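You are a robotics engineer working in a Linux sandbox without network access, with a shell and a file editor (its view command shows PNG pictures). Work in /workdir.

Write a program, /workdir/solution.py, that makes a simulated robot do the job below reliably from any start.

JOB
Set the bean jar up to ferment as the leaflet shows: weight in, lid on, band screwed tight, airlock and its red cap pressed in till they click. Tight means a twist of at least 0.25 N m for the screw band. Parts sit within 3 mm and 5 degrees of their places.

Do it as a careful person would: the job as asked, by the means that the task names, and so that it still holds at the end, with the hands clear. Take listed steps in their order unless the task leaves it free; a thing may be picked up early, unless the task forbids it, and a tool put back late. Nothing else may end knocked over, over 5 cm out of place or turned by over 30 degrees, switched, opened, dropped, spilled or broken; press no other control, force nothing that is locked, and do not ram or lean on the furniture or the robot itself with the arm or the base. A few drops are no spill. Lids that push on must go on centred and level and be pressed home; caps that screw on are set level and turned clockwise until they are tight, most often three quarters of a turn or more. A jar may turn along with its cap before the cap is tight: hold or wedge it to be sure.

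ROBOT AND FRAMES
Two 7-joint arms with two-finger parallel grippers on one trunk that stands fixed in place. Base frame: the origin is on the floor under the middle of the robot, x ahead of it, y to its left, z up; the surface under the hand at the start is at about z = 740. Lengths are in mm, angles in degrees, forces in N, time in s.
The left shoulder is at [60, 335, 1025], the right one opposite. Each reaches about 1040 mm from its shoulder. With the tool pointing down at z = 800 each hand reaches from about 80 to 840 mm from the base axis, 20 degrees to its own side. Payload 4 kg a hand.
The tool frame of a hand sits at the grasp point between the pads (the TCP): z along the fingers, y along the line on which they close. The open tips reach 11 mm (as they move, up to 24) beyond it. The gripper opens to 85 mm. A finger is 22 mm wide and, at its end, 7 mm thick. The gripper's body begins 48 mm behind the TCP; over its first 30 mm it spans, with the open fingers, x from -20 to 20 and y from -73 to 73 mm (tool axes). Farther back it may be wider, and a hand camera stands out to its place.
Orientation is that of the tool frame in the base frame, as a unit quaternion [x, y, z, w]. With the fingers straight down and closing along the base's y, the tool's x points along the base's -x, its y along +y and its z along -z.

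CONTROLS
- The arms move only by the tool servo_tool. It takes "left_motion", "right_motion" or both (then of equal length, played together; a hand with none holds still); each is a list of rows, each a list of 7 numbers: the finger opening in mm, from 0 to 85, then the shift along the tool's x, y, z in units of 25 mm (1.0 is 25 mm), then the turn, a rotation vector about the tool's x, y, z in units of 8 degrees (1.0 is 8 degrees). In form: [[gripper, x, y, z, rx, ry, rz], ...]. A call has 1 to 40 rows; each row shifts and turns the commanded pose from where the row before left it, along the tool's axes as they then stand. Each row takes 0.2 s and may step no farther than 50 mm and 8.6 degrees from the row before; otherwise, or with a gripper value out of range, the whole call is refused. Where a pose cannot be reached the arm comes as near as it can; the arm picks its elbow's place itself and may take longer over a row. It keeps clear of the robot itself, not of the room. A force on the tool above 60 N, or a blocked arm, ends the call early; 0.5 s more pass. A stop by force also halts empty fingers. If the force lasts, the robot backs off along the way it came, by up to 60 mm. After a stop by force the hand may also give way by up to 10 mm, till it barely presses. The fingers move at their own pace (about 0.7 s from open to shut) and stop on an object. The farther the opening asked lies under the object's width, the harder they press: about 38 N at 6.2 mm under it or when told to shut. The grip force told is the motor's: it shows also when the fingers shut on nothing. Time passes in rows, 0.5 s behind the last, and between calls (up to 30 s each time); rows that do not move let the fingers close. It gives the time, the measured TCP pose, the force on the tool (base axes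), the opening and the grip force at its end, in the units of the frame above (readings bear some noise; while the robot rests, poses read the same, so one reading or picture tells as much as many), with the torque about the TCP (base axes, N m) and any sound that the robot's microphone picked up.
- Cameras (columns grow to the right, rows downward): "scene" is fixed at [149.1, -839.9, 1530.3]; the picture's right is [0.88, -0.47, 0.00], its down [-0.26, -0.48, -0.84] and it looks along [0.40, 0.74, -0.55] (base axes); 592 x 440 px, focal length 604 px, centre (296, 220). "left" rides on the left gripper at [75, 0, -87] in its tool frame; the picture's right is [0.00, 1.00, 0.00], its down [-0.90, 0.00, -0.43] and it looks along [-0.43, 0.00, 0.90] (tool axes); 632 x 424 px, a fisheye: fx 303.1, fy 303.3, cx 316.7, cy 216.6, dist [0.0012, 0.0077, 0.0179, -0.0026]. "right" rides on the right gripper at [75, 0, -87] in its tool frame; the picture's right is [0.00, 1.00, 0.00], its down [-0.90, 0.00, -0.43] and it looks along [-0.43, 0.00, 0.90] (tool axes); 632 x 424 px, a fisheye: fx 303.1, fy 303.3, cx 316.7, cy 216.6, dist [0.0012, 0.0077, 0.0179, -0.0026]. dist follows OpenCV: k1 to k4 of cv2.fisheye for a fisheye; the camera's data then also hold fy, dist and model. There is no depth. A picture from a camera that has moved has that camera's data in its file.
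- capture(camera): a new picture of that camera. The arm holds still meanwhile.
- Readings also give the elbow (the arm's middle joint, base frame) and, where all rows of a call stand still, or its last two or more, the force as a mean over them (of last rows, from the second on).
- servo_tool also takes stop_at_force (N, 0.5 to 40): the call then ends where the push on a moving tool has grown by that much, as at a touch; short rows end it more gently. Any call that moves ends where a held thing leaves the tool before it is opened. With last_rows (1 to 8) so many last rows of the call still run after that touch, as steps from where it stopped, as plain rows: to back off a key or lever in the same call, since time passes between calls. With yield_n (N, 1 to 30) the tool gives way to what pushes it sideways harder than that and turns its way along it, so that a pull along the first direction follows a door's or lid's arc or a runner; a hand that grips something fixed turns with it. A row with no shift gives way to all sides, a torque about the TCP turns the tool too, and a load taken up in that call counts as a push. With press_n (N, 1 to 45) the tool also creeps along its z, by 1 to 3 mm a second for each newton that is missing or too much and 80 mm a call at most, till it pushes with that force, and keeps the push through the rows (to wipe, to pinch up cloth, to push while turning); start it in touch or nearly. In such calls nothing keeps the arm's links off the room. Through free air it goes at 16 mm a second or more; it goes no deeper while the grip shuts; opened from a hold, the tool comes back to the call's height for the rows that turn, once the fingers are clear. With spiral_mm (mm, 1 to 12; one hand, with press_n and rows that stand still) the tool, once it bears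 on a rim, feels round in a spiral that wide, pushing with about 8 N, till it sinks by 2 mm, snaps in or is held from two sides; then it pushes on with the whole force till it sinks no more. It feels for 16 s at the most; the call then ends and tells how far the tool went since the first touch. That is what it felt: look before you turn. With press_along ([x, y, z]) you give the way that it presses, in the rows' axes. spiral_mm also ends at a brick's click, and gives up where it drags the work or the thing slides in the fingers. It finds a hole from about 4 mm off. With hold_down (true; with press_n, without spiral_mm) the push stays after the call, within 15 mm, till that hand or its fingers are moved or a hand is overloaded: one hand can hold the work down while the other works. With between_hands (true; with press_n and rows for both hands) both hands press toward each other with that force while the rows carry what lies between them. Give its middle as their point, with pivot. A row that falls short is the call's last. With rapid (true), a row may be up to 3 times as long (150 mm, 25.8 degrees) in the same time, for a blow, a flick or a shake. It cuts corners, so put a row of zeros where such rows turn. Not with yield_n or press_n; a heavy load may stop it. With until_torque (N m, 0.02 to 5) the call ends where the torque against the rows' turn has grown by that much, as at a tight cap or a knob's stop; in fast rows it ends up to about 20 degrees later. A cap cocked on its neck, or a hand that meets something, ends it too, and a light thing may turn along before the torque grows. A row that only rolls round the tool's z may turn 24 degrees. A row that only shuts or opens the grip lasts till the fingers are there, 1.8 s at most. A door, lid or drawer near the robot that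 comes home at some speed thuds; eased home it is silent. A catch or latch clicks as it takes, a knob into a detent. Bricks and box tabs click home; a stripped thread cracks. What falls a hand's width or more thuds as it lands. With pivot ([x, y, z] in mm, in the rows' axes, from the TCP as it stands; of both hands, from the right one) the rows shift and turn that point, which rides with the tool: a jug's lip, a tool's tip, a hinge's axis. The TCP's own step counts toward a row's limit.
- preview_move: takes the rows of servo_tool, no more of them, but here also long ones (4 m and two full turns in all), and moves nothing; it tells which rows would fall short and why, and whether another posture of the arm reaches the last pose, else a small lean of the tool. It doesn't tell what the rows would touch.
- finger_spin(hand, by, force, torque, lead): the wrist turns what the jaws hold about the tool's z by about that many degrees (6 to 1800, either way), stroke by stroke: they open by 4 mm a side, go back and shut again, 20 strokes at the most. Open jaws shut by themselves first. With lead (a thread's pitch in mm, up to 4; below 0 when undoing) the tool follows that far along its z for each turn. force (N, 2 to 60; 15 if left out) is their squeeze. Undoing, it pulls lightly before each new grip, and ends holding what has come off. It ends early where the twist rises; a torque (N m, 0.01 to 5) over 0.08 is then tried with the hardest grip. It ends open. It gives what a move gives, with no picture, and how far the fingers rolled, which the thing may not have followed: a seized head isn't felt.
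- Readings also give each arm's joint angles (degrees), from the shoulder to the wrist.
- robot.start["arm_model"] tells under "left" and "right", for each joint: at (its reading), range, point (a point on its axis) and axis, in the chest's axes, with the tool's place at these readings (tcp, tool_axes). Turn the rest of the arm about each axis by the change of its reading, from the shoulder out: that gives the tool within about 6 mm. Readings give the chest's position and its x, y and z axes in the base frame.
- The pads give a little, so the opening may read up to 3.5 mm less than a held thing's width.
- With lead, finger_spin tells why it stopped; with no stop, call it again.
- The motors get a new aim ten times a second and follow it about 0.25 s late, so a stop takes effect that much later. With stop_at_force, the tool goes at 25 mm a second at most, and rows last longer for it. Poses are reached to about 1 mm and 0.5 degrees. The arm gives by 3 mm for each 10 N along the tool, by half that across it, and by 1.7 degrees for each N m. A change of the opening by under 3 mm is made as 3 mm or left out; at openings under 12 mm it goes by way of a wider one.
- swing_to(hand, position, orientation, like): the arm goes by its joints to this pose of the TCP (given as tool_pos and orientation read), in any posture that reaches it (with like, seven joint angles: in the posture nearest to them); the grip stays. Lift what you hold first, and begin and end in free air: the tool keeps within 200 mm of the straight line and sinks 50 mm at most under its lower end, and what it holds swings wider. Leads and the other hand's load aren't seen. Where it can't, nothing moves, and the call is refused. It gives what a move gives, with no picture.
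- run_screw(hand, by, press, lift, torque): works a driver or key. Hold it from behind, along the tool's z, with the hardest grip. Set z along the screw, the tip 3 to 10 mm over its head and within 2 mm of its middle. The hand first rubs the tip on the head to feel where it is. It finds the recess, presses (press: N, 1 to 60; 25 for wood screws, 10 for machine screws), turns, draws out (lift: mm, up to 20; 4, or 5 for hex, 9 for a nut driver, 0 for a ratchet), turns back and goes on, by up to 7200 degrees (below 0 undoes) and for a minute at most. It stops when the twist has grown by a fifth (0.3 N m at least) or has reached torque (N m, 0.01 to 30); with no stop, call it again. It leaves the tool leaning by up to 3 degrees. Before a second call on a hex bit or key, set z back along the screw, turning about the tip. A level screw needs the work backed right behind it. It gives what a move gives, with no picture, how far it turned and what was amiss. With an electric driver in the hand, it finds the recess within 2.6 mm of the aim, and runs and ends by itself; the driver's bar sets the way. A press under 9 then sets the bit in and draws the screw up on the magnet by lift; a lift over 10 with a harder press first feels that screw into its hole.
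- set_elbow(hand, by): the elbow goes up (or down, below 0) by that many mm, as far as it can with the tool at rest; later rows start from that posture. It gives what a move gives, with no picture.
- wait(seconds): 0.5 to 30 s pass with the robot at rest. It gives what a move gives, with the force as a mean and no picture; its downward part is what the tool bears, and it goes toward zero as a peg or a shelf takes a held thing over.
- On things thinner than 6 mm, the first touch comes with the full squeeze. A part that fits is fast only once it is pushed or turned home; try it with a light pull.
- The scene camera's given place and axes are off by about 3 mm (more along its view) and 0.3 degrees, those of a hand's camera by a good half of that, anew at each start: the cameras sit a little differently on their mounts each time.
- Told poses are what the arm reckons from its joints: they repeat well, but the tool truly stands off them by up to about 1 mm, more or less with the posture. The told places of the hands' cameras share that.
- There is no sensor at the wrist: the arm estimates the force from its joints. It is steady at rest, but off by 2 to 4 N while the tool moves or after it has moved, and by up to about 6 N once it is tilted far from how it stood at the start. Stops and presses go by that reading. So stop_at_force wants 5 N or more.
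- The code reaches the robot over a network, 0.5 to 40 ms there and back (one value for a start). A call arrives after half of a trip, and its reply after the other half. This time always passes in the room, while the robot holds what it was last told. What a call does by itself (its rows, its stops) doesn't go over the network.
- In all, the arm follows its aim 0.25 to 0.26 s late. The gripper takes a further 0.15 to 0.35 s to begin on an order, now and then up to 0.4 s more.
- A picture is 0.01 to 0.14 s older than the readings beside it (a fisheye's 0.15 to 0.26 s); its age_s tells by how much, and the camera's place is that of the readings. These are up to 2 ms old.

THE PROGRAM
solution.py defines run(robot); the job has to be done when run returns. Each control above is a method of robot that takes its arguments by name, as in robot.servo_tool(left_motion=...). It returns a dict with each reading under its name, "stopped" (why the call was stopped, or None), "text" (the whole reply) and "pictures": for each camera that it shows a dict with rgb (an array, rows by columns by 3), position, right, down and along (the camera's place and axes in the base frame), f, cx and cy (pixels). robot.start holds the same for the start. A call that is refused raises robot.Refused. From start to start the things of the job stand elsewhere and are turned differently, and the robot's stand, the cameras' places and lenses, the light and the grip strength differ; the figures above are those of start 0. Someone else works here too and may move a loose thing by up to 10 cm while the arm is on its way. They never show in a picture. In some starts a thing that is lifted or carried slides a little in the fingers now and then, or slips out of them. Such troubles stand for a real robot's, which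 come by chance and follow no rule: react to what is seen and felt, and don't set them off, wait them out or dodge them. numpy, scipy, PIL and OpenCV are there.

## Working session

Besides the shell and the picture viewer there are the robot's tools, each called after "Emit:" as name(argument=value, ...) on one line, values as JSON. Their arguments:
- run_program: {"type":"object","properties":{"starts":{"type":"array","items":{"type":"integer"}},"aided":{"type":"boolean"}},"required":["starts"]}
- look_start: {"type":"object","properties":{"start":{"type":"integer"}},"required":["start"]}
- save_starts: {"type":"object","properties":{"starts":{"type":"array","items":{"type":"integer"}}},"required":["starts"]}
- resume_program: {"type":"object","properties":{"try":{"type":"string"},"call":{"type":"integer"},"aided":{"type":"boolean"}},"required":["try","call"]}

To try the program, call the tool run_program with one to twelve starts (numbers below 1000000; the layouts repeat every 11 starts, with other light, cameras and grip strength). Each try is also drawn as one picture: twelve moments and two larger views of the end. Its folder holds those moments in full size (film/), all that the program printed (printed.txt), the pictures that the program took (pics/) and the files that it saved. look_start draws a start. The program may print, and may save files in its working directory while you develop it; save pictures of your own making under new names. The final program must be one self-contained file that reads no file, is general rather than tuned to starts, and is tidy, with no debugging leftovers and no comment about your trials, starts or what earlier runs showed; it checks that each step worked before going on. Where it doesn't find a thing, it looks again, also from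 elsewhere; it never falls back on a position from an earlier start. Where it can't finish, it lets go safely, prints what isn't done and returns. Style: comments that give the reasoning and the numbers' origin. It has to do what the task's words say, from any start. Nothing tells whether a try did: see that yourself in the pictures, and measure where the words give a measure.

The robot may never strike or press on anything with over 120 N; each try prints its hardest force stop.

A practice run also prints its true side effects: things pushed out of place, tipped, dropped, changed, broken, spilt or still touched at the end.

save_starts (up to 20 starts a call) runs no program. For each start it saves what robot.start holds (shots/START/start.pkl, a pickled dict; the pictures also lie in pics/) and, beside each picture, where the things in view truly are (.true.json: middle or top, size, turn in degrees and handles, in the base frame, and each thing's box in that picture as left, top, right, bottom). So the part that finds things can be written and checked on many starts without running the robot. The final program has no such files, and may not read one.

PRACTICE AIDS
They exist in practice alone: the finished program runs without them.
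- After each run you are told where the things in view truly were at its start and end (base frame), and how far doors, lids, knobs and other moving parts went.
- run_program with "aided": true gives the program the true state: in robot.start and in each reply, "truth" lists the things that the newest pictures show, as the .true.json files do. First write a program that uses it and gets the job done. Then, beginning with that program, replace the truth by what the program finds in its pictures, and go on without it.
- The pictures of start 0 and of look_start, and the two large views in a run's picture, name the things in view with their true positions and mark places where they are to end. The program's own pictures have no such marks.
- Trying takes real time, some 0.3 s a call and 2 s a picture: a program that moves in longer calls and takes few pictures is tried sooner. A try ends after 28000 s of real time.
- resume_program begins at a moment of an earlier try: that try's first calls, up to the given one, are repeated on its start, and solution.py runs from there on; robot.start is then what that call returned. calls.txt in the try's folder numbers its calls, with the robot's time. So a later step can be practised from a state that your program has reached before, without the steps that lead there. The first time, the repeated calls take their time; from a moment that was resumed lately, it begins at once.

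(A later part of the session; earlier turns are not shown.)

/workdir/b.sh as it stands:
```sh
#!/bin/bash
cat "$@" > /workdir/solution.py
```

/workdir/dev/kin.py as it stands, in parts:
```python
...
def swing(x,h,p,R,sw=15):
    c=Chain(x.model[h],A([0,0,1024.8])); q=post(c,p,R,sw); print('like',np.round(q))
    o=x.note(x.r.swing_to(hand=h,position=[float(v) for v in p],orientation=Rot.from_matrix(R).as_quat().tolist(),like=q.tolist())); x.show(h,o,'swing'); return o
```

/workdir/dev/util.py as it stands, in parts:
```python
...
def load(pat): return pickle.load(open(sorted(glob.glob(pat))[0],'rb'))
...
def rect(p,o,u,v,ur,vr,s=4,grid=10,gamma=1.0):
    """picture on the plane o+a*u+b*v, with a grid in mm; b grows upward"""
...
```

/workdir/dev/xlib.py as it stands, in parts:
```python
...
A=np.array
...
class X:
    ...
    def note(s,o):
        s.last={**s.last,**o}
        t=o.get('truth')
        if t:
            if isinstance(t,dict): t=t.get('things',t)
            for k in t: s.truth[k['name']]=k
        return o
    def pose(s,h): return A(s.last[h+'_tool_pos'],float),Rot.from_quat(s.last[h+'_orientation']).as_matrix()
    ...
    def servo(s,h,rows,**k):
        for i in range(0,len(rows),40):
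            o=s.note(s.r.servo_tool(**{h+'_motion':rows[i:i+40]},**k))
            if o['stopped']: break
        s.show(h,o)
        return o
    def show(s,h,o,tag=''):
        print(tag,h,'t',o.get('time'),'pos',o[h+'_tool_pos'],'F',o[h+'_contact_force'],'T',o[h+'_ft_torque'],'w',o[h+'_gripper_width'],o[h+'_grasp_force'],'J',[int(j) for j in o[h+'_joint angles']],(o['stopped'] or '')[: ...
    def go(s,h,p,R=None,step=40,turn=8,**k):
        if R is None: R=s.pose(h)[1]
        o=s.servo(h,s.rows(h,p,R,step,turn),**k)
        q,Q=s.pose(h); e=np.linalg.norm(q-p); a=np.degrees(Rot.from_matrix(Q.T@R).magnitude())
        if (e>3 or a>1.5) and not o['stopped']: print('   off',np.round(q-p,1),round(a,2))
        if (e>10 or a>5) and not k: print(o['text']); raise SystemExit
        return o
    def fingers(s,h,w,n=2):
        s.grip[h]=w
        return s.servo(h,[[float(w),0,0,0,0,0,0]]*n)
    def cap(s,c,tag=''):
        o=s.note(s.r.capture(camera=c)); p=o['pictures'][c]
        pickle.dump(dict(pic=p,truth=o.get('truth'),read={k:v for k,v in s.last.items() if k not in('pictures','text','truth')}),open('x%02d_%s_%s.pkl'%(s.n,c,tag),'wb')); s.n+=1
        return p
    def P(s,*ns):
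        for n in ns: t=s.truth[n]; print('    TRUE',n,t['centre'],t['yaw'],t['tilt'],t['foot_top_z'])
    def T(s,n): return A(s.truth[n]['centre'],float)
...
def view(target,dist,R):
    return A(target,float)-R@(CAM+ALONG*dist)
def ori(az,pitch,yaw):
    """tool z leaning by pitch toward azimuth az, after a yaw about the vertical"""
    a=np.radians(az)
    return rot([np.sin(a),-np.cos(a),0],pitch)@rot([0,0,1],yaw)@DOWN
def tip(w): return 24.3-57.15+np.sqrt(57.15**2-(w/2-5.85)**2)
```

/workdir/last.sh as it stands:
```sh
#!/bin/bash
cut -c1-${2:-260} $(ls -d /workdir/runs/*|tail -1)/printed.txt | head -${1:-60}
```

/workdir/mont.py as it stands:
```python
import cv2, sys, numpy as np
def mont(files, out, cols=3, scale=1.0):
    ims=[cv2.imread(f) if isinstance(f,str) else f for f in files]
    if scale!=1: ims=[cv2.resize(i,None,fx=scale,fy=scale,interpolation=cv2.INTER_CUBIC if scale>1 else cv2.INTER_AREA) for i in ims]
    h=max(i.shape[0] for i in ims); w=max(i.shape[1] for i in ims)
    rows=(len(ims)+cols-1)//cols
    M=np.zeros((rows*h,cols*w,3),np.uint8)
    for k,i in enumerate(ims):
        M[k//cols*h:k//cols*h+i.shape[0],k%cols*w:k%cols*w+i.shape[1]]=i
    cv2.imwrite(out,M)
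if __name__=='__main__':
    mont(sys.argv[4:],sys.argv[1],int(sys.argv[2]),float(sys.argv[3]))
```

Emit:
resume_program(try="006_start9", call=70, aided=true)

```text
start 9: the program ran to its end; ended at 156 s after 40 calls; force stops 0; side effects: ferment jar is still touched; ferment band is still touched; picture: runs/007_start9/film.png
truly, at the start (base frame, mm): bean jar middle [690.0, -15.0, 807.0], turned -83.0 degrees; pickle weight middle [704.0, 149.0, 761.0], turned -20.0 degrees; vented lid middle [732.0, 269.0, 759.0], turned 105.0 degrees; screw band middle [604.0, 129.0, 757.0], turned -35.0 degrees; airlock middle [575.0, -249.0, 764.0], turned 36.0 degrees; airlock cap middle [662.0, -168.0, 755.0], turned -97.0 degrees; pale green peg board middle [681.0, -252.0, 754.0], turned -97.0 degrees; pale green board middle [664.0, 195.0, 744.0], turned -78.0 degrees
truly, at the end (base frame, mm): bean jar middle [490.0, -40.0, 808.0], turned -84.0 degrees; pickle weight middle [676.0, 218.0, 761.0], turned -19.0 degrees; vented lid middle [490.0, -40.0, 881.0], turned 102.0 degrees; screw band middle [490.0, -40.0, 872.0], turned 140.0 degrees; airlock middle [575.0, -249.0, 764.0], turned 36.0 degrees; airlock cap middle [662.0, -168.0, 755.0], turned -97.0 degrees; pale green peg board middle [681.0, -252.0, 754.0], turned -97.0 degrees; pale green board middle [664.0, 195.0, 744.0], turned -78.0 degrees
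E screw band [491.0, -40.0, 872.0] -175.0 0 [863.0, 881.0]
    TRUE bean jar [491.0, -40.0, 808.0] -83.0 0 [740.0, 875.0]
 left t 145.2 pos [490.7, -40.2, 880.8] F [-1.9, 1.8, 6.3] T [0.29, -0.02, 0.05] w 60.4 33.2 J [41, 43, 0, 73, 0, 63, 129]  
    528 right T [-0.89, 0.37, 0.29] [4.6, 1.9, 1.6]
 left t 146.4 pos [492.3, -40.3, 880.5] F [-1.1, -0.3, 5.8] T [-0.15, -0.08, 0.83] w 60.4 33.9 J [37, 43, -6, 73, 4, 63, 148]  
    552 right T [-0.17, 0.0, -0.52] [4.3, 2.1, 0.5]
 left t 147.5 pos [491.9, -41.2, 877.8] F [0.7, -1.5, 2.9] T [-0.2, 0.0, 0.6] w 60.4 33.3 J [34, 44, -12, 73, 10, 63, 168]  
    576 right T [-0.31, 0.22, -0.46] [1.9, 1.8, 1.0]
    TRUE screw band [491.0, -40.0, 872.0] 140.0 0 [862.0, 881.0]
    TRUE bean jar [491.0, -40.0, 808.0] -84.0 0 [740.0, 875.0]
 left t 148.7 pos [491.2, -39.6, 875.4] F [0.0, 0.3, 0.1] T [-0.17, 0.03, 0.01] w 75.6 0.0 J [33, 44, -13, 74, 10, 62, 170]  
 left t 153.6 pos [490.6, -40.6, 875.2] F [-0.2, 0.3, 0.2] T [-0.05, -0.03, -0.07] w 75.6 0.1 J [73, 62, 77, 76, -60, 85, -72]  
 left t 155.3 pos [490.8, -39.8, 876.5] F [1.1, -2.6, 2.8] T [-0.09, 0.05, -0.05] w 60.8 33.8 J [73, 62, 77, 76, -60, 85, -71]  
 left t 156.4 pos [492.2, -37.9, 875.4] F [-0.7, -0.4, 0.2] T [-0.22, -0.22, -0.31] w 60.4 32.6 J [72, 60, 74, 75, -57, 83, -59] stopped in row 3 (left hand): the torque grew by the amount asked; the commanded pose is now the measured one 
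    600 right T [-0.34, 0.3, 0.6] [4.1, 1.3, 1.0]
    TRUE screw band [490.0, -40.0, 872.0] 140.0 0 [862.0, 881.0]
    TRUE bean jar [490.0, -40.0, 808.0] -84.0 0 [740.0, 875.0]
time: 156.4
left_tool_pos: [492.2, -37.9, 875.4]
left_orientation: [0.879, 0.476, 0.001, -0.001]
left_contact_force: [-0.7, -0.4, 0.2]
left_ft_torque: [-0.22, -0.22, -0.31]
left_gripper_width: 60.4
left_grasp_force: 32.6
left_joint angles: [72.7, 60.8, 74.4, 75.9, -57.6, 83.6, -59.6]
left_elbow: [180.0, -21.1, 1224.8]
right_tool_pos: [487.6, -48.1, 808.5]
right_orientation: [0.592, 0.407, 0.572, -0.395]
right_contact_force: [4.1, 1.3, 1.0]
right_ft_torque: [-0.34, 0.3, 0.6]
right_gripper_width: 61.2
right_grasp_force: 34.3
right_joint angles: [-19.0, 80.9, -20.7, 119.5, 76.9, -71.1, 22.8]
right_elbow: [451.1, -471.1, 1093.0]
left joints allow a turn about the tool's z of: [310.0, -120.0]
chest position: [0.1, 0.1, 1024.9]
chest axes: [[1.0, 0.0, 0.0001], [0.0, 1.0, 0.0], [-0.0001, 0.0, 1.0]]
stopped in row 3 (left hand): the torque grew by the amount asked; the commanded pose is now the measured one
```

```bash
cd /workdir; ./last.sh 40 200
```

```text
 left t 112.9 pos [491.4, -40.1, 891.1] F [-0.4, 1.3, 5.4] T [0.07, 0.1, 0.06] w 60.4 33.6 J [24, 47, -32, 71, 25, 68, -104]  
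    24 right T [-0.51, 0.1, 0.23] [4.1, 1.2, 0.4]
 left t 114.1 pos [491.3, -40.1, 891.2] F [0.9, -0.3, 4.0] T [0.05, -0.03, 0.0] w 60.4 33.6 J [22, 48, -37, 72, 29, 69, -82]  
    48 right T [-0.42, 0.21, 0.15] [3.7, 0.5, 0.6]
 left t 115.2 pos [491.7, -40.3, 890.8] F [0.7, 0.0, 4.3] T [-0.11, 0.07, 0.14] w 60.4 33.2 J [20, 49, -42, 71, 32, 70, -61]  
    72 right T [-0.78, 0.04, 0.09] [4.0, 2.0, 2.4]
    TRUE screw band [491.0, -40.0, 877.0] -104.0 0 [868.0, 886.0]
    TRUE bean jar [491.0, -40.0, 808.0] -82.0 0 [740.0, 875.0]
 left t 116.4 pos [491.4, -40.7, 890.0] F [-0.4, -0.6, 6.2] T [0.02, 0.06, 0.06] w 60.4 33.5 J [18, 50, -46, 71, 36, 71, -39]  
    96 right T [-0.72, 0.25, 0.04] [3.1, -0.1, 2.3]
 left t 117.6 pos [491.3, -40.7, 889.5] F [1.1, -0.2, 6.0] T [0.01, 0.15, 0.16] w 60.4 32.7 J [16, 52, -51, 71, 40, 73, -17]  
    120 right T [-0.21, 0.26, 0.15] [3.8, -0.9, 0.0]
 left t 118.7 pos [490.9, -41.1, 889.3] F [0.9, -1.4, 4.3] T [0.09, 0.13, 0.11] w 60.4 33.2 J [15, 54, -55, 72, 43, 74, 4]  
    144 right T [-0.41, 0.23, -0.01] [3.3, 1.7, 0.6]
    TRUE screw band [491.0, -41.0, 876.0] -176.0 0 [867.0, 885.0]
    TRUE bean jar [491.0, -41.0, 808.0] -82.0 0 [740.0, 875.0]
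 left t 119.9 pos [490.7, -41.2, 889.1] F [0.7, -0.9, 6.9] T [-0.17, -0.05, 0.05] w 60.4 33.2 J [14, 55, -59, 71, 47, 76, 26]  
    168 right T [0.06, 0.26, 0.01] [3.2, 1.5, 0.6]
 left t 121.0 pos [490.4, -41.0, 888.8] F [-0.7, -1.1, 4.2] T [0.05, 0.32, 0.24] w 60.4 32.5 J [13, 57, -62, 71, 50, 78, 48]  
    192 right T [-0.09, 0.14, 0.06] [3.7, 1.3, -0.7]
 left t 122.2 pos [490.4, -40.6, 888.6] F [-0.5, -0.3, 4.2] T [-0.18, 0.03, 0.08] w 60.4 32.8 J [12, 59, -66, 72, 53, 80, 71]  
    216 right T [-0.26, 0.37, 0.07] [3.9, 0.8, 1.5]
    TRUE screw band [491.0, -40.0, 875.0] 112.0 0 [866.0, 884.0]
    TRUE bean jar [491.0, -40.0, 808.0] -82.0 0 [740.0, 875.0]
 left t 123.4 pos [490.4, -40.4, 888.3] F [-2.2, 0.4, 6.7] T [-0.23, -0.07, -0.02] w 60.4 32.5 J [12, 60, -69, 72, 56, 82, 93]  
    240 right T [0.24, -0.01, -0.04] [4.2, 2.5, -0.1]
 left t 124.5 pos [490.7, -40.5, 888.1] F [-0.8, 0.9, 3.1] T [-0.15, 0.23, 0.09] w 60.4 33.7 J [11, 62, -72, 71, 58, 83, 116]  
    264 right T [-0.37, 0.33, 0.21] [5.8, 1.9, 1.8]
 left t 125.7 pos [490.5, -40.2, 887.7] F [-0.8, 1.5, 5.2] T [0.08, 0.06, 0.06] w 60.4 33.1 J [11, 63, -75, 72, 60, 85, 139]  
    288 right T [-0.6, 0.5, 0.13] [3.6, -1.8, 0.7]
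    TRUE screw band [491.0, -41.0, 874.0] 41.0 0 [865.0, 883.0]
    TRUE bean jar [491.0, -41.0, 808.0] -83.0 0 [740.0, 875.0]
 left t 127.2 pos [490.4, -40.2, 887.7] F [-0.2, 0.5, -0.1] T [-0.06, -0.05, -0.04] w 75.2 0.0 J [11, 63, -75, 71, 60, 85, 139]  
 left t 131.8 pos [490.2, -40.5, 884.0] F [0.6, 0.0, -0.7] T [-0.06, -0.04, 0.18] w 75.2 0.1 J [70, 55, 65, 75, -49, 79, -77]  
 left t 133.7 pos [491.0, -40.2, 883.8] F [-0.1, -0.1, -0.7] T [0.04, -0.09, 0.02] w 60.4 32.9 J [70, 55, 65, 75, -49, 79, -77]  
 left t 134.8 pos [491.1, -40.2, 883.5] F [-1.3, 0.1, 7.0] T [0.06, -0.1, 0.0] w 60.4 33.6 J [68, 53, 59, 75, -45, 76, -55]  
    312 right T [0.19, 0.28, 0.28] [4.7, 2.0, -0.2]
 left t 136.0 pos [491.2, -40.3, 883.3] F [-0.5, -0.3, 6.4] T [-0.07, 0.24, -0.03] w 60.4 33.4 J [66, 51, 54, 75, -41, 73, -34]  
    336 right T [-0.26, 0.41, 0.15] [3.7, 0.3, 0.3]
 left t 137.1 pos [491.0, -40.3, 883.0] F [-0.1, 1.1, 5.6] T [-0.34, -0.02, 0.08] w 60.4 33.0 J [64, 49, 47, 75, -36, 70, -13]  
```

```bash
cd /workdir; cat > dev/e5.py <<'E'
def run(robot):
    x=X(robot); h='left'; x.grip={'left':0,'right':0}
    o=x.note(robot.finger_spin(hand='left',by=900,force=30,torque=0.5,lead=4)); x.show(h,o); print(o['text'][-600:])
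    x.cap('right','s'); x.P('screw band','bean jar')
    x.fingers(h,0,1)
    for i in range(14):
        o=x.servo(h,[[0,0,0,0,0,0,.125]]*1); print('   ',i+1,'right T',o['right_ft_torque'],o['right_contact_force'], round(np.degrees(np.arctan2(*x.pose(h)[1][1::-1,0])),1))
        if i%4==3: x.cap('right','s'); x.P('screw band','bean jar')
    x.fingers(h,85,1); x.cap('right','s'); x.P('screw band','bean jar')
    p,R=x.pose(h); x.go(h,p+[0,0,40],R,step=10); x.cap(h,'done'); x.cap('right','s')
E
./b.sh dev/xlib.py dev/kin.py dev/model9.py dev/e5.py
```

```text
(no output)
```

Emit:
resume_program(try="006_start9", call=70, aided=true)

```text
start 9: the program ran to its end; ended at 172 s after 25 calls; force stops 0; side effects: ferment jar is still touched; picture: runs/008_start9/film.png
truly, at the start (base frame, mm): bean jar middle [690.0, -15.0, 807.0], turned -83.0 degrees; pickle weight middle [704.0, 149.0, 761.0], turned -20.0 degrees; vented lid middle [732.0, 269.0, 759.0], turned 105.0 degrees; screw band middle [604.0, 129.0, 757.0], turned -35.0 degrees; airlock middle [575.0, -249.0, 764.0], turned 36.0 degrees; airlock cap middle [662.0, -168.0, 755.0], turned -97.0 degrees; pale green peg board middle [681.0, -252.0, 754.0], turned -97.0 degrees; pale green board middle [664.0, 195.0, 744.0], turned -78.0 degrees
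truly, at the end (base frame, mm): bean jar middle [491.0, -40.0, 807.0], turned -82.0 degrees; pickle weight middle [676.0, 218.0, 761.0], turned -19.0 degrees; vented lid middle [491.0, -41.0, 880.0], turned 103.0 degrees; screw band middle [491.0, -40.0, 871.0], turned 142.0 degrees; airlock middle [575.0, -249.0, 764.0], turned 36.0 degrees; airlock cap middle [662.0, -168.0, 755.0], turned -97.0 degrees; pale green peg board middle [681.0, -252.0, 754.0], turned -97.0 degrees; pale green board middle [664.0, 195.0, 744.0], turned -78.0 degrees
 left t 162.8 pos [491.0, -39.5, 887.0] F [-0.5, -0.2, -0.2] T [-0.15, 0.04, 0.61] w 60.8 34.2 J [25, 46, -30, 71, 23, 68, 16]  
    5 right T [-0.26, 0.22, -0.44] [4.0, 2.3, 1.4] -73.0
 left t 163.5 pos [491.1, -39.5, 887.0] F [-0.9, 0.0, 0.1] T [-0.13, -0.01, 0.58] w 60.8 33.7 J [25, 47, -30, 71, 24, 68, 16]  
    6 right T [-0.35, 0.22, -0.39] [4.1, 1.9, 1.8] -74.0
 left t 164.2 pos [491.1, -39.5, 887.0] F [-0.9, -0.5, -0.2] T [-0.07, -0.03, 0.55] w 60.8 33.8 J [25, 47, -31, 71, 24, 68, 17]  
    7 right T [-0.51, 0.28, -0.37] [4.2, 1.8, 1.6] -75.0
 left t 165.0 pos [491.1, -39.4, 886.9] F [-1.2, -0.9, -0.1] T [-0.09, -0.11, 0.55] w 60.8 34.0 J [25, 47, -31, 71, 24, 68, 18]  
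    8 right T [-0.4, 0.33, -0.35] [4.6, 1.6, 1.0] -76.0
    TRUE screw band [491.0, -40.0, 871.0] 141.0 0 [862.0, 881.0]
    TRUE bean jar [491.0, -40.0, 807.0] -83.0 0 [740.0, 875.0]
 left t 165.7 pos [491.1, -39.4, 886.9] F [-0.7, -0.9, -0.7] T [-0.07, -0.05, 0.55] w 60.8 33.3 J [24, 47, -31, 71, 24, 68, 19]  
    9 right T [-0.29, 0.29, -0.38] [4.8, 1.7, 1.2] -77.1
 left t 166.4 pos [491.2, -39.4, 887.0] F [-0.6, -0.1, -0.6] T [-0.11, -0.07, 0.54] w 60.8 34.1 J [24, 47, -31, 71, 24, 68, 20]  
    10 right T [-0.29, 0.27, -0.37] [4.9, 1.7, 1.2] -78.1
 left t 167.1 pos [491.2, -39.4, 887.0] F [-0.2, -0.1, -0.4] T [-0.13, -0.09, 0.52] w 60.8 33.9 J [24, 47, -32, 71, 25, 68, 21]  
    11 right T [-0.3, 0.28, -0.34] [5.0, 1.7, 1.3] -79.1
 left t 167.9 pos [491.2, -39.4, 886.9] F [-0.5, 0.2, -0.3] T [-0.14, -0.18, 0.45] w 60.4 34.1 J [24, 47, -32, 71, 25, 68, 22]  
    12 right T [-0.3, 0.32, -0.24] [5.4, 1.5, 1.0] -80.2
    TRUE screw band [491.0, -40.0, 871.0] 141.0 0 [862.0, 880.0]
    TRUE bean jar [491.0, -40.0, 807.0] -83.0 0 [740.0, 875.0]
 left t 168.6 pos [491.2, -39.4, 887.0] F [0.0, -0.1, -0.9] T [-0.12, 0.03, 0.42] w 60.4 33.5 J [24, 47, -32, 71, 25, 68, 23]  
    13 right T [-0.56, 0.26, -0.24] [5.0, 1.3, 1.6] -81.1
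 left t 169.3 pos [491.2, -39.4, 887.0] F [0.2, -0.4, -1.2] T [-0.09, 0.11, 0.47] w 60.4 34.3 J [24, 47, -32, 71, 25, 68, 24]  
    14 right T [-0.53, 0.19, -0.21] [5.4, 1.2, 1.9] -82.1
 left t 170.4 pos [491.3, -39.4, 887.0] F [0.8, 0.0, -1.1] T [-0.07, 0.08, 0.0] w 85.2 0.0 J [24, 47, -32, 71, 25, 68, 24]  
    TRUE screw band [491.0, -40.0, 871.0] 142.0 0 [862.0, 881.0]
    TRUE bean jar [491.0, -40.0, 808.0] -82.0 0 [740.0, 875.0]
 left t 171.8 pos [491.4, -39.6, 926.9] F [-0.1, 0.4, -1.1] T [-0.12, 0.11, 0.09] w 85.2 0.1 J [24, 45, -33, 68, 24, 73, 25]
```

```bash
cd /workdir; ./last.sh 22 500
```

```text
 left t 157.3 pos [491.2, -39.7, 886.8] F [0.4, -0.1, -1.0] T [-0.2, -0.03, -0.07] w 74.4 0.1 J [25, 46, -29, 71, 23, 67, 12] the twist at the wrist rose to the torque asked for {'fingers rolled': 535.0, 'strokes': 5}
71.8, 23.1, 67.8, 12.4]
left_elbow: [337.0, 204.0, 1315.2]
right_tool_pos: [488.1, -48.2, 808.4]
right_orientation: [0.59, 0.411, 0.57, -0.398]
right_contact_force: [3.0, 0.1, 0.7]
right_mean force: [3.03, 0.14, 0.92]
right_ft_torque: [-0.31, 0.29, 0.0]
right_gripper_width: 61.2
right_grasp_force: 33.5
right_joint angles: [-19.0, 80.6, -20.5, 118.8, 77.9, -70.8, 21.5]
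right_elbow: [450.1, -469.8, 1096.0]
chest position: [0.1, 0.1, 1024.9]
chest axes: [[1.0, 0.0, 0.0], [0.0, 1.0, 0.0], [0.0, 0.0, 1.0]]
fingers rolled: 535.0
strokes: 5
stopped: the twist at the wrist rose to the torque asked for
    TRUE screw band [491.0, -40.0, 872.0] 142.0 0 [862.0, 881.0]
    TRUE bean jar [491.0, -40.0, 808.0] -82.0 0 [740.0, 875.0]
 left t 159.2 pos [490.8, -39.9, 887.0] F [0.5, -0.1, -1.0] T [-0.24, -0.15, -0.15] w 60.4 33.1 J [25, 46, -29, 71, 23, 67, 12]  
 left t 159.9 pos [490.7, -39.7, 887.0] F [-0.1, 0.3, -1.1] T [-0.17, -0.31, 0.29] w 60.4 33.8 J [25, 46, -29, 71, 23, 67, 12]  
    1 right T [-0.35, 0.54, -0.22] [3.6, 1.8, 1.5] -69.4
```

```bash
cd /workdir/dev; rm -f ../view/a.png; cat > v.py <<'E'
from util import *
d=load('/workdir/runs/005_start9/x07*')
a=rect(d['pic'],[575,-249,764],[1,0,0],[0,1,0],(-55,55),(-55,55),4,10,.8)
d=load('/workdir/runs/008_start9/x06*'); e=load('/workdir/runs/008_start9/x05*')
mont([a,np.ascontiguousarray(d['pic']['rgb'][...,::-1]),np.ascontiguousarray(e['pic']['rgb'][...,::-1])],'/workdir/view/a.png',3)
E
python3 v.py; tail -3 ../runs/008_start9/calls.txt
```

```text
93 171.8 s servo_tool
94 171.8 s capture
95 171.8 s capture
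```

View /workdir/view/a.png

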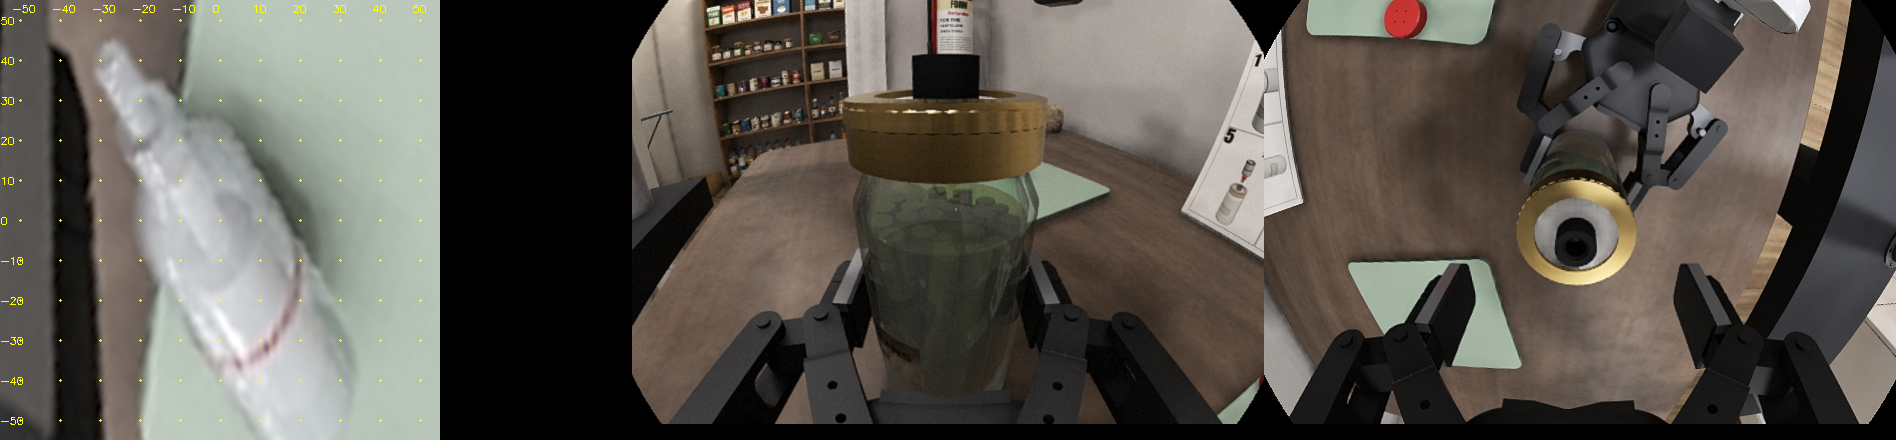

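```bash
cd /workdir; cat > dev/e6.py <<'E'
def run(robot):
    x=X(robot); Z=A([0,0,1.]); x.grip={'left':85,'right':0}
    x.go('left',[490,0,1000]); 
    h='right'; x.fingers(h,85,1); p,R=x.pose(h); x.go(h,p-70*R[:,2]+10*Z,R,step=20); x.go(h,p-70*R[:,2]+170*Z,R)
    J=A([491,-40,0.])
    swing(x,'left',[450,200,1000],ori(0,0,0))
    t=x.T('airlock'); d=A([np.cos(np.radians(124)),np.sin(np.radians(124)),0]); R=ori(0,0,124-180)
    g=t-15*d; g[2]=775
    swing(x,h,g+200*Z,R); x.grip[h]=60
    x.go(h,g+70*Z,R); x.cap(h,'air'); x.go(h,g,R,step=15); x.fingers(h,0,1); x.go(h,g+60*Z,R,step=15); x.cap(h,'held'); x.P('airlock')
    x.go(h,g+230*Z,R)
    az=70; R=ori(az,90,az); u=R[:,2]
    g=J-11*u+(892+61.5+15)*Z
    swing(x,h,g+30*Z-60*u,R); x.go(h,g+30*Z,R,step=15);  x.go(h,g,R,step=15); x.cap(h,'pre'); x.P('airlock','vented lid')
    Rl=ori(-20,60,-20); swing(x,'left',view(J+910*Z,190,Rl)+50*Z,Rl); x.go('left',view(J+910*Z,190,Rl),Rl); x.cap('left','pre'); x.P('airlock','vented lid')
E
./b.sh dev/xlib.py dev/kin.py dev/model9.py dev/e6.py
```

```text
(no output)
```

Emit:
resume_program(try="008_start9", call=93, aided=true)

```text
start 9: the program ran to its end; ended at 232 s after 20 calls; force stops 0; side effects: ferment airlock is still touched; picture: runs/009_start9/film.png
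truly, at the start (base frame, mm): bean jar middle [690.0, -15.0, 807.0], turned -83.0 degrees; pickle weight middle [704.0, 149.0, 761.0], turned -20.0 degrees; vented lid middle [732.0, 269.0, 759.0], turned 105.0 degrees; screw band middle [604.0, 129.0, 757.0], turned -35.0 degrees; airlock middle [575.0, -249.0, 764.0], turned 36.0 degrees; airlock cap middle [662.0, -168.0, 755.0], turned -97.0 degrees; pale green peg board middle [681.0, -252.0, 754.0], turned -97.0 degrees; pale green board middle [664.0, 195.0, 744.0], turned -78.0 degrees
truly, at the end (base frame, mm): bean jar middle [491.0, -40.0, 807.0], turned -82.0 degrees; pickle weight middle [676.0, 218.0, 761.0], turned -19.0 degrees; vented lid middle [491.0, -41.0, 880.0], turned 103.0 degrees; screw band middle [491.0, -40.0, 871.0], turned 142.0 degrees; airlock middle [491.0, -40.0, 955.0], turned -110.0 degrees; airlock cap middle [662.0, -168.0, 755.0], turned -97.0 degrees; pale green peg board middle [681.0, -252.0, 754.0], turned -97.0 degrees; pale green board middle [664.0, 195.0, 744.0], turned -78.0 degrees
, 38, -35, 66, 21, 81, 30]  
 right t 174.2 pos [488.1, -48.2, 808.4] F [3.3, 0.2, 1.4] T [-0.42, 0.26, 0.16] w 85.2 0.0 J [-19, 80, -20, 118, 78, -70, 21]  
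 right t 175.5 pos [463.8, -113.6, 821.0] F [3.5, 1.5, -0.7] T [-0.12, 0.27, 0.24] w 85.2 0.1 J [-27, 78, -15, 122, 87, -72, 20]  
 right t 177.0 pos [463.9, -113.3, 980.7] F [3.1, 1.3, 0.4] T [-0.33, 0.24, 0.24] w 85.2 0.0 J [-29, 51, -20, 132, 85, -72, 2]  
like [ -8.  21. -37.  95.  13.  69. 149.]
swing left t 183.7 pos [450.4, 200.1, 1000.2] F [1.2, 0.1, -1.4] T [-0.12, 0.26, 0.14] w 85.2 0.1 J [-8, 20, -37, 94, 13, 69, 148]  
like [ -5.  35. -23.  74.  13.  74. 107.]
swing right t 192.8 pos [583.1, -261.3, 974.8] F [0.5, 0.1, 0.3] T [-0.06, -0.09, 0.0] w 85.2 0.0 J [-5, 34, -22, 74, 12, 73, 106]  
 right t 194.1 pos [583.7, -261.8, 845.3] F [-0.7, 0.3, 1.0] T [-0.02, -0.24, -0.05] w 60.4 0.1 J [-4, 43, -20, 85, 16, 55, 103]  
 right t 195.6 pos [582.7, -261.0, 774.6] F [-0.8, 0.3, 1.4] T [-0.09, -0.19, 0.01] w 60.4 0.1 J [-3, 49, -18, 88, 19, 46, 101]  
 right t 197.9 pos [582.6, -261.0, 774.7] F [-0.9, 0.3, 1.6] T [-0.08, -0.2, 0.02] w 32.0 33.4 J [-3, 49, -18, 88, 19, 46, 101]  
 right t 199.4 pos [583.3, -261.6, 835.4] F [-2.2, 0.1, -1.5] T [-0.09, -0.34, -0.07] w 32.0 33.5 J [-4, 43, -20, 85, 17, 53, 103]  
    TRUE airlock [576.0, -250.0, 825.0] 34.0 90 [809.0, 841.0]
 right t 201.1 pos [583.1, -260.8, 1005.3] F [-0.7, -0.3, 0.1] T [0.05, -0.17, -0.12] w 32.0 33.8 J [-5, 33, -23, 70, 13, 78, 106]  
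like [-26.  49. -18. 132. -96.  76.   1.]
swing right t 212.7 pos [466.3, -106.6, 998.7] F [3.1, 1.1, 0.2] T [-0.32, 0.26, 0.16] w 32.0 34.0 J [-25, 48, -17, 132, -96, 77, 1]  
 right t 214.2 pos [487.1, -49.5, 998.7] F [3.7, 0.7, -0.1] T [-0.2, 0.2, 0.26] w 32.0 33.4 J [-17, 49, -20, 130, -106, 74, 2]  
 right t 215.3 pos [487.4, -51.1, 968.2] F [5.2, 2.0, 0.0] T [-0.17, 0.17, 0.45] w 32.0 33.8 J [-16, 54, -19, 128, -105, 75, 6]  
    TRUE airlock [491.0, -40.0, 955.0] -110.0 1 [908.0, 1002.0]
    TRUE vented lid [491.0, -41.0, 880.0] 103.0 0 [869.0, 892.0]
like [  37.   22.  -37.  133.  -69.  -57. -143.]
swing left t 230.7 pos [419.0, -13.9, 996.4] F [1.6, -1.0, -1.0] T [0.19, -0.16, 0.11] w 85.2 0.0 J [38, 21, -35, 133, -68, -55, -143]  
 left t 231.6 pos [418.9, -13.9, 946.0] F [1.0, -0.8, -0.3] T [0.02, -0.17, 0.13] w 85.2 0.0 J [40, 31, -34, 136, -61, -65, -153]  
    TRUE airlock [491.0, -40.0, 955.0] -110.0 1 [909.0, 1002.0]
    TRUE vented lid [491.0, -41.0, 880.0] 103.0 0 [869.0, 892.0]
```

```bash
cd /workdir; tail -3 runs/009_start9/calls.txt; cat > dev/e7.py <<'E'
def run(robot):
    x=X(robot); Z=A([0,0,1.]); x.grip={'left':85,'right':0}; h='right'
    x.servo(h,[[0,.08,0,0,0,0,0]]*20,stop_at_force=6); x.cap(h,'touch'); x.cap('left','touch'); x.P('airlock')
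    for i in range(24):
        o=x.servo(h,[[0,.04,0,0,0,0,0]]); 
        if o['right_contact_force'][2]>42: break
    print(o['text'][-300:])
    x.cap(h,'in'); x.cap('left','in'); x.P('airlock','bean jar')
    x.fingers(h,60,1); x.cap('left','in'); x.P('airlock','bean jar')
    p,R=x.pose(h); x.go(h,p-70*R[:,2]+10*Z,R,step=20); x.cap(h,'in')
    x.go('left',[400,150,1050],x.pose('left')[1])
    t=x.T('airlock cap'); R=ori(0,0,-110); g=A([t[0],t[1],751+tip(38)])
    swing(x,h,[520,-230,1020],R); x.go(h,g+200*Z,R); x.grip[h]=65
    x.go(h,g+60*Z,R); x.cap(h,'cap'); x.go(h,g,R,step=15); x.fingers(h,0,1); x.go(h,g+60*Z,R,step=15); x.cap(h,'held'); x.P('airlock cap')
    x.go(h,[600,-150,1040],R); J=x.T('airlock')
    x.go(h,[J[0],J[1],1040],R); x.cap(h,'pre');x.P('airlock','airlock cap'); x.go(h,[J[0],J[1],1010],R,step=10); x.cap(h,'pre'); x.P('airlock','airlock cap')
    x.servo(h,[[0,0,0,.08,0,0,0]]*20,stop_at_force=6); x.cap(h,'touch'); x.P('airlock','airlock cap')
    for i in range(24):
        o=x.servo(h,[[0,0,0,.04,0,0,0]]); 
        if o['right_contact_force'][2]>42: break
    x.cap(h,'in'); x.P('airlock','airlock cap')
    x.fingers(h,60,1); x.go(h,[J[0],J[1],1060],R,step=10); x.cap(h,'done'); x.cap('left','done'); x.P('airlock','airlock cap')
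E
./b.sh dev/xlib.py dev/kin.py dev/model9.py dev/e7.py
```

```text
111 230.7 s swing_to
112 231.6 s servo_tool
113 231.7 s capture
```

Emit:
resume_program(try="009_start9", call=112, aided=true)

```text
start 9: the program ran to its end; ended at 255 s after 32 calls; force stops 0; side effects: none; picture: runs/010_start9/film.png
truly, at the start (base frame, mm): bean jar middle [690.0, -15.0, 807.0], turned -83.0 degrees; pickle weight middle [704.0, 149.0, 761.0], turned -20.0 degrees; vented lid middle [732.0, 269.0, 759.0], turned 105.0 degrees; screw band middle [604.0, 129.0, 757.0], turned -35.0 degrees; airlock middle [575.0, -249.0, 764.0], turned 36.0 degrees; airlock cap middle [662.0, -168.0, 755.0], turned -97.0 degrees; pale green peg board middle [681.0, -252.0, 754.0], turned -97.0 degrees; pale green board middle [664.0, 195.0, 744.0], turned -78.0 degrees
truly, at the end (base frame, mm): bean jar middle [491.0, -40.0, 807.0], turned -82.0 degrees; pickle weight middle [676.0, 218.0, 761.0], turned -19.0 degrees; vented lid middle [491.0, -40.0, 880.0], turned 103.0 degrees; screw band middle [491.0, -40.0, 871.0], turned 142.0 degrees; airlock middle [491.0, -41.0, 921.0], turned -110.0 degrees; airlock cap middle [662.0, -168.0, 755.0], turned -97.0 degrees; pale green peg board middle [681.0, -252.0, 754.0], turned -97.0 degrees; pale green board middle [664.0, 195.0, 744.0], turned -78.0 degrees
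6 33.6 J [-16, 61, -18, 127, -104, 76, 10]  {'heard': 'snap'}
 right t 248.2 pos [487.3, -51.7, 934.4] F [2.9, -1.3, 16.3] T [-0.48, 0.5, 0.4] w 31.6 34.2 J [-16, 61, -18, 127, -104, 76, 10]  
 right t 249.0 pos [487.1, -51.7, 934.1] F [3.2, -0.5, 17.6] T [-0.56, 0.46, 0.29] w 31.6 33.8 J [-16, 61, -18, 127, -104, 76, 11]  
 right t 249.7 pos [487.2, -51.7, 934.1] F [1.6, -2.0, 20.4] T [-0.6, 0.53, 0.26] w 31.6 33.8 J [-16, 61, -18, 127, -104, 76, 10]  
 right t 250.4 pos [487.1, -51.7, 934.1] F [3.2, -1.2, 22.0] T [-0.6, 0.56, 0.27] w 31.6 34.0 J [-16, 61, -18, 127, -104, 76, 11]  
 right t 251.1 pos [487.2, -51.7, 934.1] F [1.5, -2.5, 24.1] T [-0.63, 0.57, 0.26] w 31.6 33.8 J [-16, 61, -18, 127, -104, 76, 11]  
 right t 251.8 pos [487.1, -51.6, 934.0] F [3.2, -1.8, 25.6] T [-0.6, 0.55, 0.27] w 31.6 33.7 J [-16, 61, -18, 127, -104, 76, 11]  
rasp_force: 33.7
right_joint angles: [-16.7, 61.6, -18.6, 127.2, -104.3, 76.6, 11.2]
right_elbow: [412.0, -440.9, 1227.0]
right joints allow a turn about the tool's z of: [190.0, -170.0]
chest position: [-0.3, 0.0, 1024.9]
chest axes: [[1.0, 0.0, 0.0004], [0.0, 1.0, 0.0001], [-0.0004, -0.0001, 1.0]]
    TRUE airlock [491.0, -41.0, 921.0] -110.0 0 [874.0, 967.0]
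    TRUE bean jar [491.0, -40.0, 807.0] -82.0 0 [740.0, 875.0]
 right t 253.6 pos [487.1, -51.6, 934.0] F [3.6, 1.9, 2.2] T [-0.54, 0.47, 0.26] w 60.0 0.2 J [-16, 61, -18, 127, -104, 76, 11]  
    TRUE airlock [491.0, -41.0, 921.0] -110.0 0 [874.0, 967.0]
    TRUE bean jar [491.0, -40.0, 807.0] -82.0 0 [740.0, 875.0]
 right t 255.0 pos [463.9, -117.7, 931.3] F [3.5, 2.2, -1.0] T [-0.04, 0.18, 0.13] w 60.0 0.0 J [-25, 60, -13, 130, -93, 78, 10]  
   off [  0.3  -0.2 -11.7] 0.84
time: 255.0
left_tool_pos: [418.8, -14.2, 946.2]
left_orientation: [0.149, 0.853, -0.086, 0.493]
left_contact_force: [1.1, -1.3, 1.2]
left_ft_torque: [0.13, 0.12, 0.28]
left_gripper_width: 85.2
left_grasp_force: 0.2
left_joint angles: [40.6, 31.3, -34.8, 136.5, -61.4, -65.0, -153.4]
left_elbow: [227.9, 195.0, 1386.0]
right_tool_pos: [463.9, -117.7, 931.3]
right_orientation: [-0.406, 0.579, 0.407, 0.579]
right_contact_force: [3.5, 2.2, -1.0]
right_ft_torque: [-0.04, 0.18, 0.13]
right_gripper_width: 60.0
right_grasp_force: 0.0
right_joint angles: [-25.2, 60.4, -13.3, 130.0, -93.1, 78.9, 10.2]
right_elbow: [388.2, -490.8, 1233.9]
right joints allow a turn about the tool's z of: [180.0, -160.0]
chest position: [0.1, 0.1, 1024.9]
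chest axes: [[1.0, 0.0, 0.0], [0.0, 1.0, 0.0], [0.0, 0.0, 1.0]]
```

```bash
cd /workdir; ./last.sh 90 400 | sed 's/ J \[[^]]*\]//; s/ right t [0-9.]*//' | cut -c1-170
```

```text
 pos [487.3, -51.5, 945.5] F [4.0, 1.8, -0.4] T [-0.24, 0.32, 0.32] w 31.6 34.1 stopped in row 14 (right hand): the force on the tool changed by as much as was asked; the
    TRUE airlock [491.0, -41.0, 932.0] -110.0 0 [885.0, 978.0]
 pos [487.3, -51.5, 945.5] F [3.5, 1.0, 2.7] T [-0.26, 0.34, 0.3] w 31.6 34.2  
 pos [487.2, -51.6, 945.5] F [3.4, 0.6, 4.8] T [-0.25, 0.33, 0.32] w 31.6 33.4  
 pos [487.1, -51.6, 945.4] F [3.4, 0.3, 6.4] T [-0.23, 0.31, 0.31] w 31.6 33.3  
 pos [487.1, -51.7, 945.4] F [3.4, 0.3, 6.7] T [-0.25, 0.32, 0.32] w 31.6 33.4  
 pos [487.3, -51.6, 943.1] F [3.8, 0.1, 5.4] T [-0.25, 0.31, 0.36] w 31.6 33.9  
 pos [487.3, -51.7, 942.1] F [3.2, 0.9, 5.6] T [-0.28, 0.33, 0.23] w 31.6 33.3  
 pos [487.4, -51.4, 941.3] F [2.9, 0.9, 5.3] T [-0.23, 0.3, 0.21] w 31.6 33.7  
 pos [487.3, -51.6, 940.7] F [2.7, 0.0, 6.2] T [-0.27, 0.33, 0.22] w 31.6 33.9  
 pos [487.2, -51.7, 940.3] F [2.6, 0.0, 7.8] T [-0.28, 0.34, 0.19] w 31.6 33.8  
 pos [487.2, -51.7, 940.2] F [2.8, 0.0, 8.2] T [-0.26, 0.33, 0.2] w 31.6 34.0  
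 pos [487.2, -51.8, 939.9] F [2.5, -0.4, 9.8] T [-0.3, 0.34, 0.18] w 31.6 33.8  
 pos [487.2, -51.8, 939.5] F [2.9, -0.5, 11.5] T [-0.28, 0.33, 0.24] w 31.6 33.9  
 pos [487.2, -51.8, 939.0] F [3.3, -0.7, 13.8] T [-0.36, 0.35, 0.27] w 31.6 33.6  
 pos [487.4, -51.7, 938.8] F [1.7, -2.1, 15.1] T [-0.48, 0.45, 0.31] w 31.6 33.5  
 pos [487.2, -51.8, 938.5] F [2.6, -0.8, 16.0] T [-0.39, 0.4, 0.26] w 31.6 34.1  
 pos [487.2, -52.0, 937.9] F [1.8, -2.2, 18.4] T [-0.46, 0.46, 0.32] w 31.6 34.0  
 pos [487.2, -52.0, 937.9] F [1.6, -2.4, 18.8] T [-0.44, 0.47, 0.33] w 31.6 33.2  
 pos [487.0, -51.6, 935.1] F [3.6, 0.2, 15.3] T [-0.31, 0.4, 0.3] w 31.6 33.6  {'heard': 'snap'}
 pos [487.3, -51.7, 934.4] F [2.9, -1.3, 16.3] T [-0.48, 0.5, 0.4] w 31.6 34.2  
 pos [487.1, -51.7, 934.1] F [3.2, -0.5, 17.6] T [-0.56, 0.46, 0.29] w 31.6 33.8  
 pos [487.2, -51.7, 934.1] F [1.6, -2.0, 20.4] T [-0.6, 0.53, 0.26] w 31.6 33.8  
 pos [487.1, -51.7, 934.1] F [3.2, -1.2, 22.0] T [-0.6, 0.56, 0.27] w 31.6 34.0  
 pos [487.2, -51.7, 934.1] F [1.5, -2.5, 24.1] T [-0.63, 0.57, 0.26] w 31.6 33.8  
 pos [487.1, -51.6, 934.0] F [3.2, -1.8, 25.6] T [-0.6, 0.55, 0.27] w 31.6 33.7  
rasp_force: 33.7
right_joint angles: [-16.7, 61.6, -18.6, 127.2, -104.3, 76.6, 11.2]
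right_elbow: [412.0, -440.9, 1227.0]
right joints allow a turn about the tool's z of: [190.0, -170.0]
chest position: [-0.3, 0.0, 1024.9]
chest axes: [[1.0, 0.0, 0.0004], [0.0, 1.0, 0.0001], [-0.0004, -0.0001, 1.0]]
    TRUE airlock [491.0, -41.0, 921.0] -110.0 0 [874.0, 967.0]
    TRUE bean jar [491.0, -40.0, 807.0] -82.0 0 [740.0, 875.0]
 pos [487.1, -51.6, 934.0] F [3.6, 1.9, 2.2] T [-0.54, 0.47, 0.26] w 60.0 0.2  
    TRUE airlock [491.0, -41.0, 921.0] -110.0 0 [874.0, 967.0]
    TRUE bean jar [491.0, -40.0, 807.0] -82.0 0 [740.0, 875.0]
 pos [463.9, -117.7, 931.3] F [3.5, 2.2, -1.0] T [-0.04, 0.18, 0.13] w 60.0 0.0  
   off [  0.3  -0.2 -11.7] 0.84
time: 255.0
left_tool_pos: [418.8, -14.2, 946.2]
left_orientation: [0.149, 0.853, -0.086, 0.493]
left_contact_force: [1.1, -1.3, 1.2]
left_ft_torque: [0.13, 0.12, 0.28]
left_gripper_width: 85.2
left_grasp_force: 0.2
left_joint angles: [40.6, 31.3, -34.8, 136.5, -61.4, -65.0, -153.4]
left_elbow: [227.9, 195.0, 1386.0]
right_tool_pos: [463.9, -117.7, 931.3]
right_orientation: [-0.406, 0.579, 0.407, 0.579]
right_contact_force: [3.5, 2.2, -1.0]
right_ft_torque: [-0.04, 0.18, 0.13]
right_gripper_width: 60.0
right_grasp_force: 0.0
right_joint angles: [-25.2, 60.4, -13.3, 130.0, -93.1, 78.9, 10.2]
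right_elbow: [388.2, -490.8, 1233.9]
right joints allow a turn about the tool's z of: [180.0, -160.0]
chest position: [0.1, 0.1, 1024.9]
chest axes: [[1.0, 0.0, 0.0], [0.0, 1.0, 0.0], [0.0, 0.0, 1.0]]
```

```bash
cd /workdir; tail -2 runs/010_start9/calls.txt; cat > dev/e8.py <<'E'
def run(robot):
    x=X(robot); Z=A([0,0,1.]); x.grip={'left':85,'right':60}; h='right'
    x.cap(h,'in')
    x.go('left',[400,150,1050],x.pose('left')[1])
    t=x.T('airlock cap'); R=ori(0,0,-110); g=A([t[0],t[1],751+tip(38)])
    x.go(h,[440,-200,1020])
    swing(x,h,[520,-230,1020],R); x.go(h,g+200*Z,R); x.grip[h]=65
    x.go(h,g+60*Z,R); x.cap(h,'cap'); x.go(h,g,R,step=15); x.fingers(h,0,1); x.go(h,g+60*Z,R,step=15); x.cap(h,'held'); x.P('airlock cap')
    x.go(h,[620,-150,1030],R); J=x.T('airlock')
    x.go(h,[J[0],J[1],1030],R); x.cap(h,'pre');x.P('airlock','airlock cap'); x.go(h,[J[0],J[1],1000],R,step=10); x.cap(h,'pre'); x.P('airlock','airlock cap')
    x.servo(h,[[0,0,0,.08,0,0,0]]*20,stop_at_force=6); x.cap(h,'touch'); x.P('airlock','airlock cap')
    for f in (8,15,22,30,40):
        o=x.servo(h,[[0,0,0,0,0,0,0]]*8,press_n=f); x.cap(h,'in'); x.P('airlock cap')
    print(o['text'][-300:])
    x.servo(h,[[0,0,0,0,0,0,0]]*2)
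    x.fingers(h,60,1); x.go(h,[J[0],J[1],1020],R,step=10); x.cap(h,'done'); x.cap('left','done'); x.P('airlock','airlock cap')
E
./b.sh dev/xlib.py dev/kin.py dev/model9.py dev/e8.py
```

```text
143 253.7 s capture
144 255.0 s servo_tool
```

Emit:
resume_program(try="010_start9", call=144, aided=true)

```text
start 9: the program ran to its end; ended at 258 s after 2 calls; force stops 0; side effects: none; picture: runs/011_start9/film.png
truly, at the start (base frame, mm): bean jar middle [690.0, -15.0, 807.0], turned -83.0 degrees; pickle weight middle [704.0, 149.0, 761.0], turned -20.0 degrees; vented lid middle [732.0, 269.0, 759.0], turned 105.0 degrees; screw band middle [604.0, 129.0, 757.0], turned -35.0 degrees; airlock middle [575.0, -249.0, 764.0], turned 36.0 degrees; airlock cap middle [662.0, -168.0, 755.0], turned -97.0 degrees; pale green peg board middle [681.0, -252.0, 754.0], turned -97.0 degrees; pale green board middle [664.0, 195.0, 744.0], turned -78.0 degrees
truly, at the end (base frame, mm): bean jar middle [491.0, -40.0, 807.0], turned -82.0 degrees; pickle weight middle [676.0, 218.0, 761.0], turned -19.0 degrees; vented lid middle [491.0, -40.0, 880.0], turned 103.0 degrees; screw band middle [491.0, -40.0, 871.0], turned 142.0 degrees; airlock middle [491.0, -41.0, 921.0], turned -110.0 degrees; airlock cap middle [662.0, -168.0, 755.0], turned -97.0 degrees; pale green peg board middle [681.0, -252.0, 754.0], turned -97.0 degrees; pale green board middle [664.0, 195.0, 744.0], turned -78.0 degrees
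 left t 258.0 pos [408.8, 74.9, 1004.5] F [0.3, -1.6, -1.3] T [-0.06, -0.39, 0.23] w 85.2 0.1 J [-2, 33, -85, 145, -69, -78, -135]  
   off [  8.8 -75.1 -45.5] 0.15
time: 258.0
left_tool_pos: [408.8, 74.9, 1004.5]
left_orientation: [0.149, 0.853, -0.085, 0.492]
left_contact_force: [0.3, -1.6, -1.3]
left_ft_torque: [-0.06, -0.39, 0.23]
left_gripper_width: 85.2
left_grasp_force: 0.1
left_joint angles: [-2.2, 33.5, -85.6, 145.3, -69.7, -78.1, -135.8]
left_elbow: [286.0, 350.0, 1378.9]
left hand out of reach, approached as far as the arm can: row 3 (row 3: joint 4 at its end (1 is at the shoulder); short by 11.0 mm and 0.0 degrees)
right_tool_pos: [463.9, -117.3, 932.2]
right_orientation: [-0.406, 0.579, 0.406, 0.579]
right_contact_force: [3.7, 1.4, 0.5]
right_ft_torque: [-0.21, 0.25, 0.23]
right_gripper_width: 60.0
right_grasp_force: 0.0
right_joint angles: [-25.2, 60.3, -13.3, 130.1, -93.2, 78.8, 10.2]
right_elbow: [388.0, -490.2, 1234.9]
left joints allow a turn about the tool's z of: [320.0, -40.0]
chest position: [0.1, 0.1, 1024.9]
chest axes: [[1.0, 0.0, 0.0], [0.0, 1.0, 0.0], [0.0, 0.0, 1.0]]
```

```bash
cd /workdir; sed -i "s/x.go('left',\[400,150,1050\],x.pose('left')\[1\])/swing(x,'left',[420,130,1030],ori(-50,50,-50))/" dev/e8.py; ./b.sh dev/xlib.py dev/kin.py dev/model9.py dev/e8.py
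```

```text
(no output)
```

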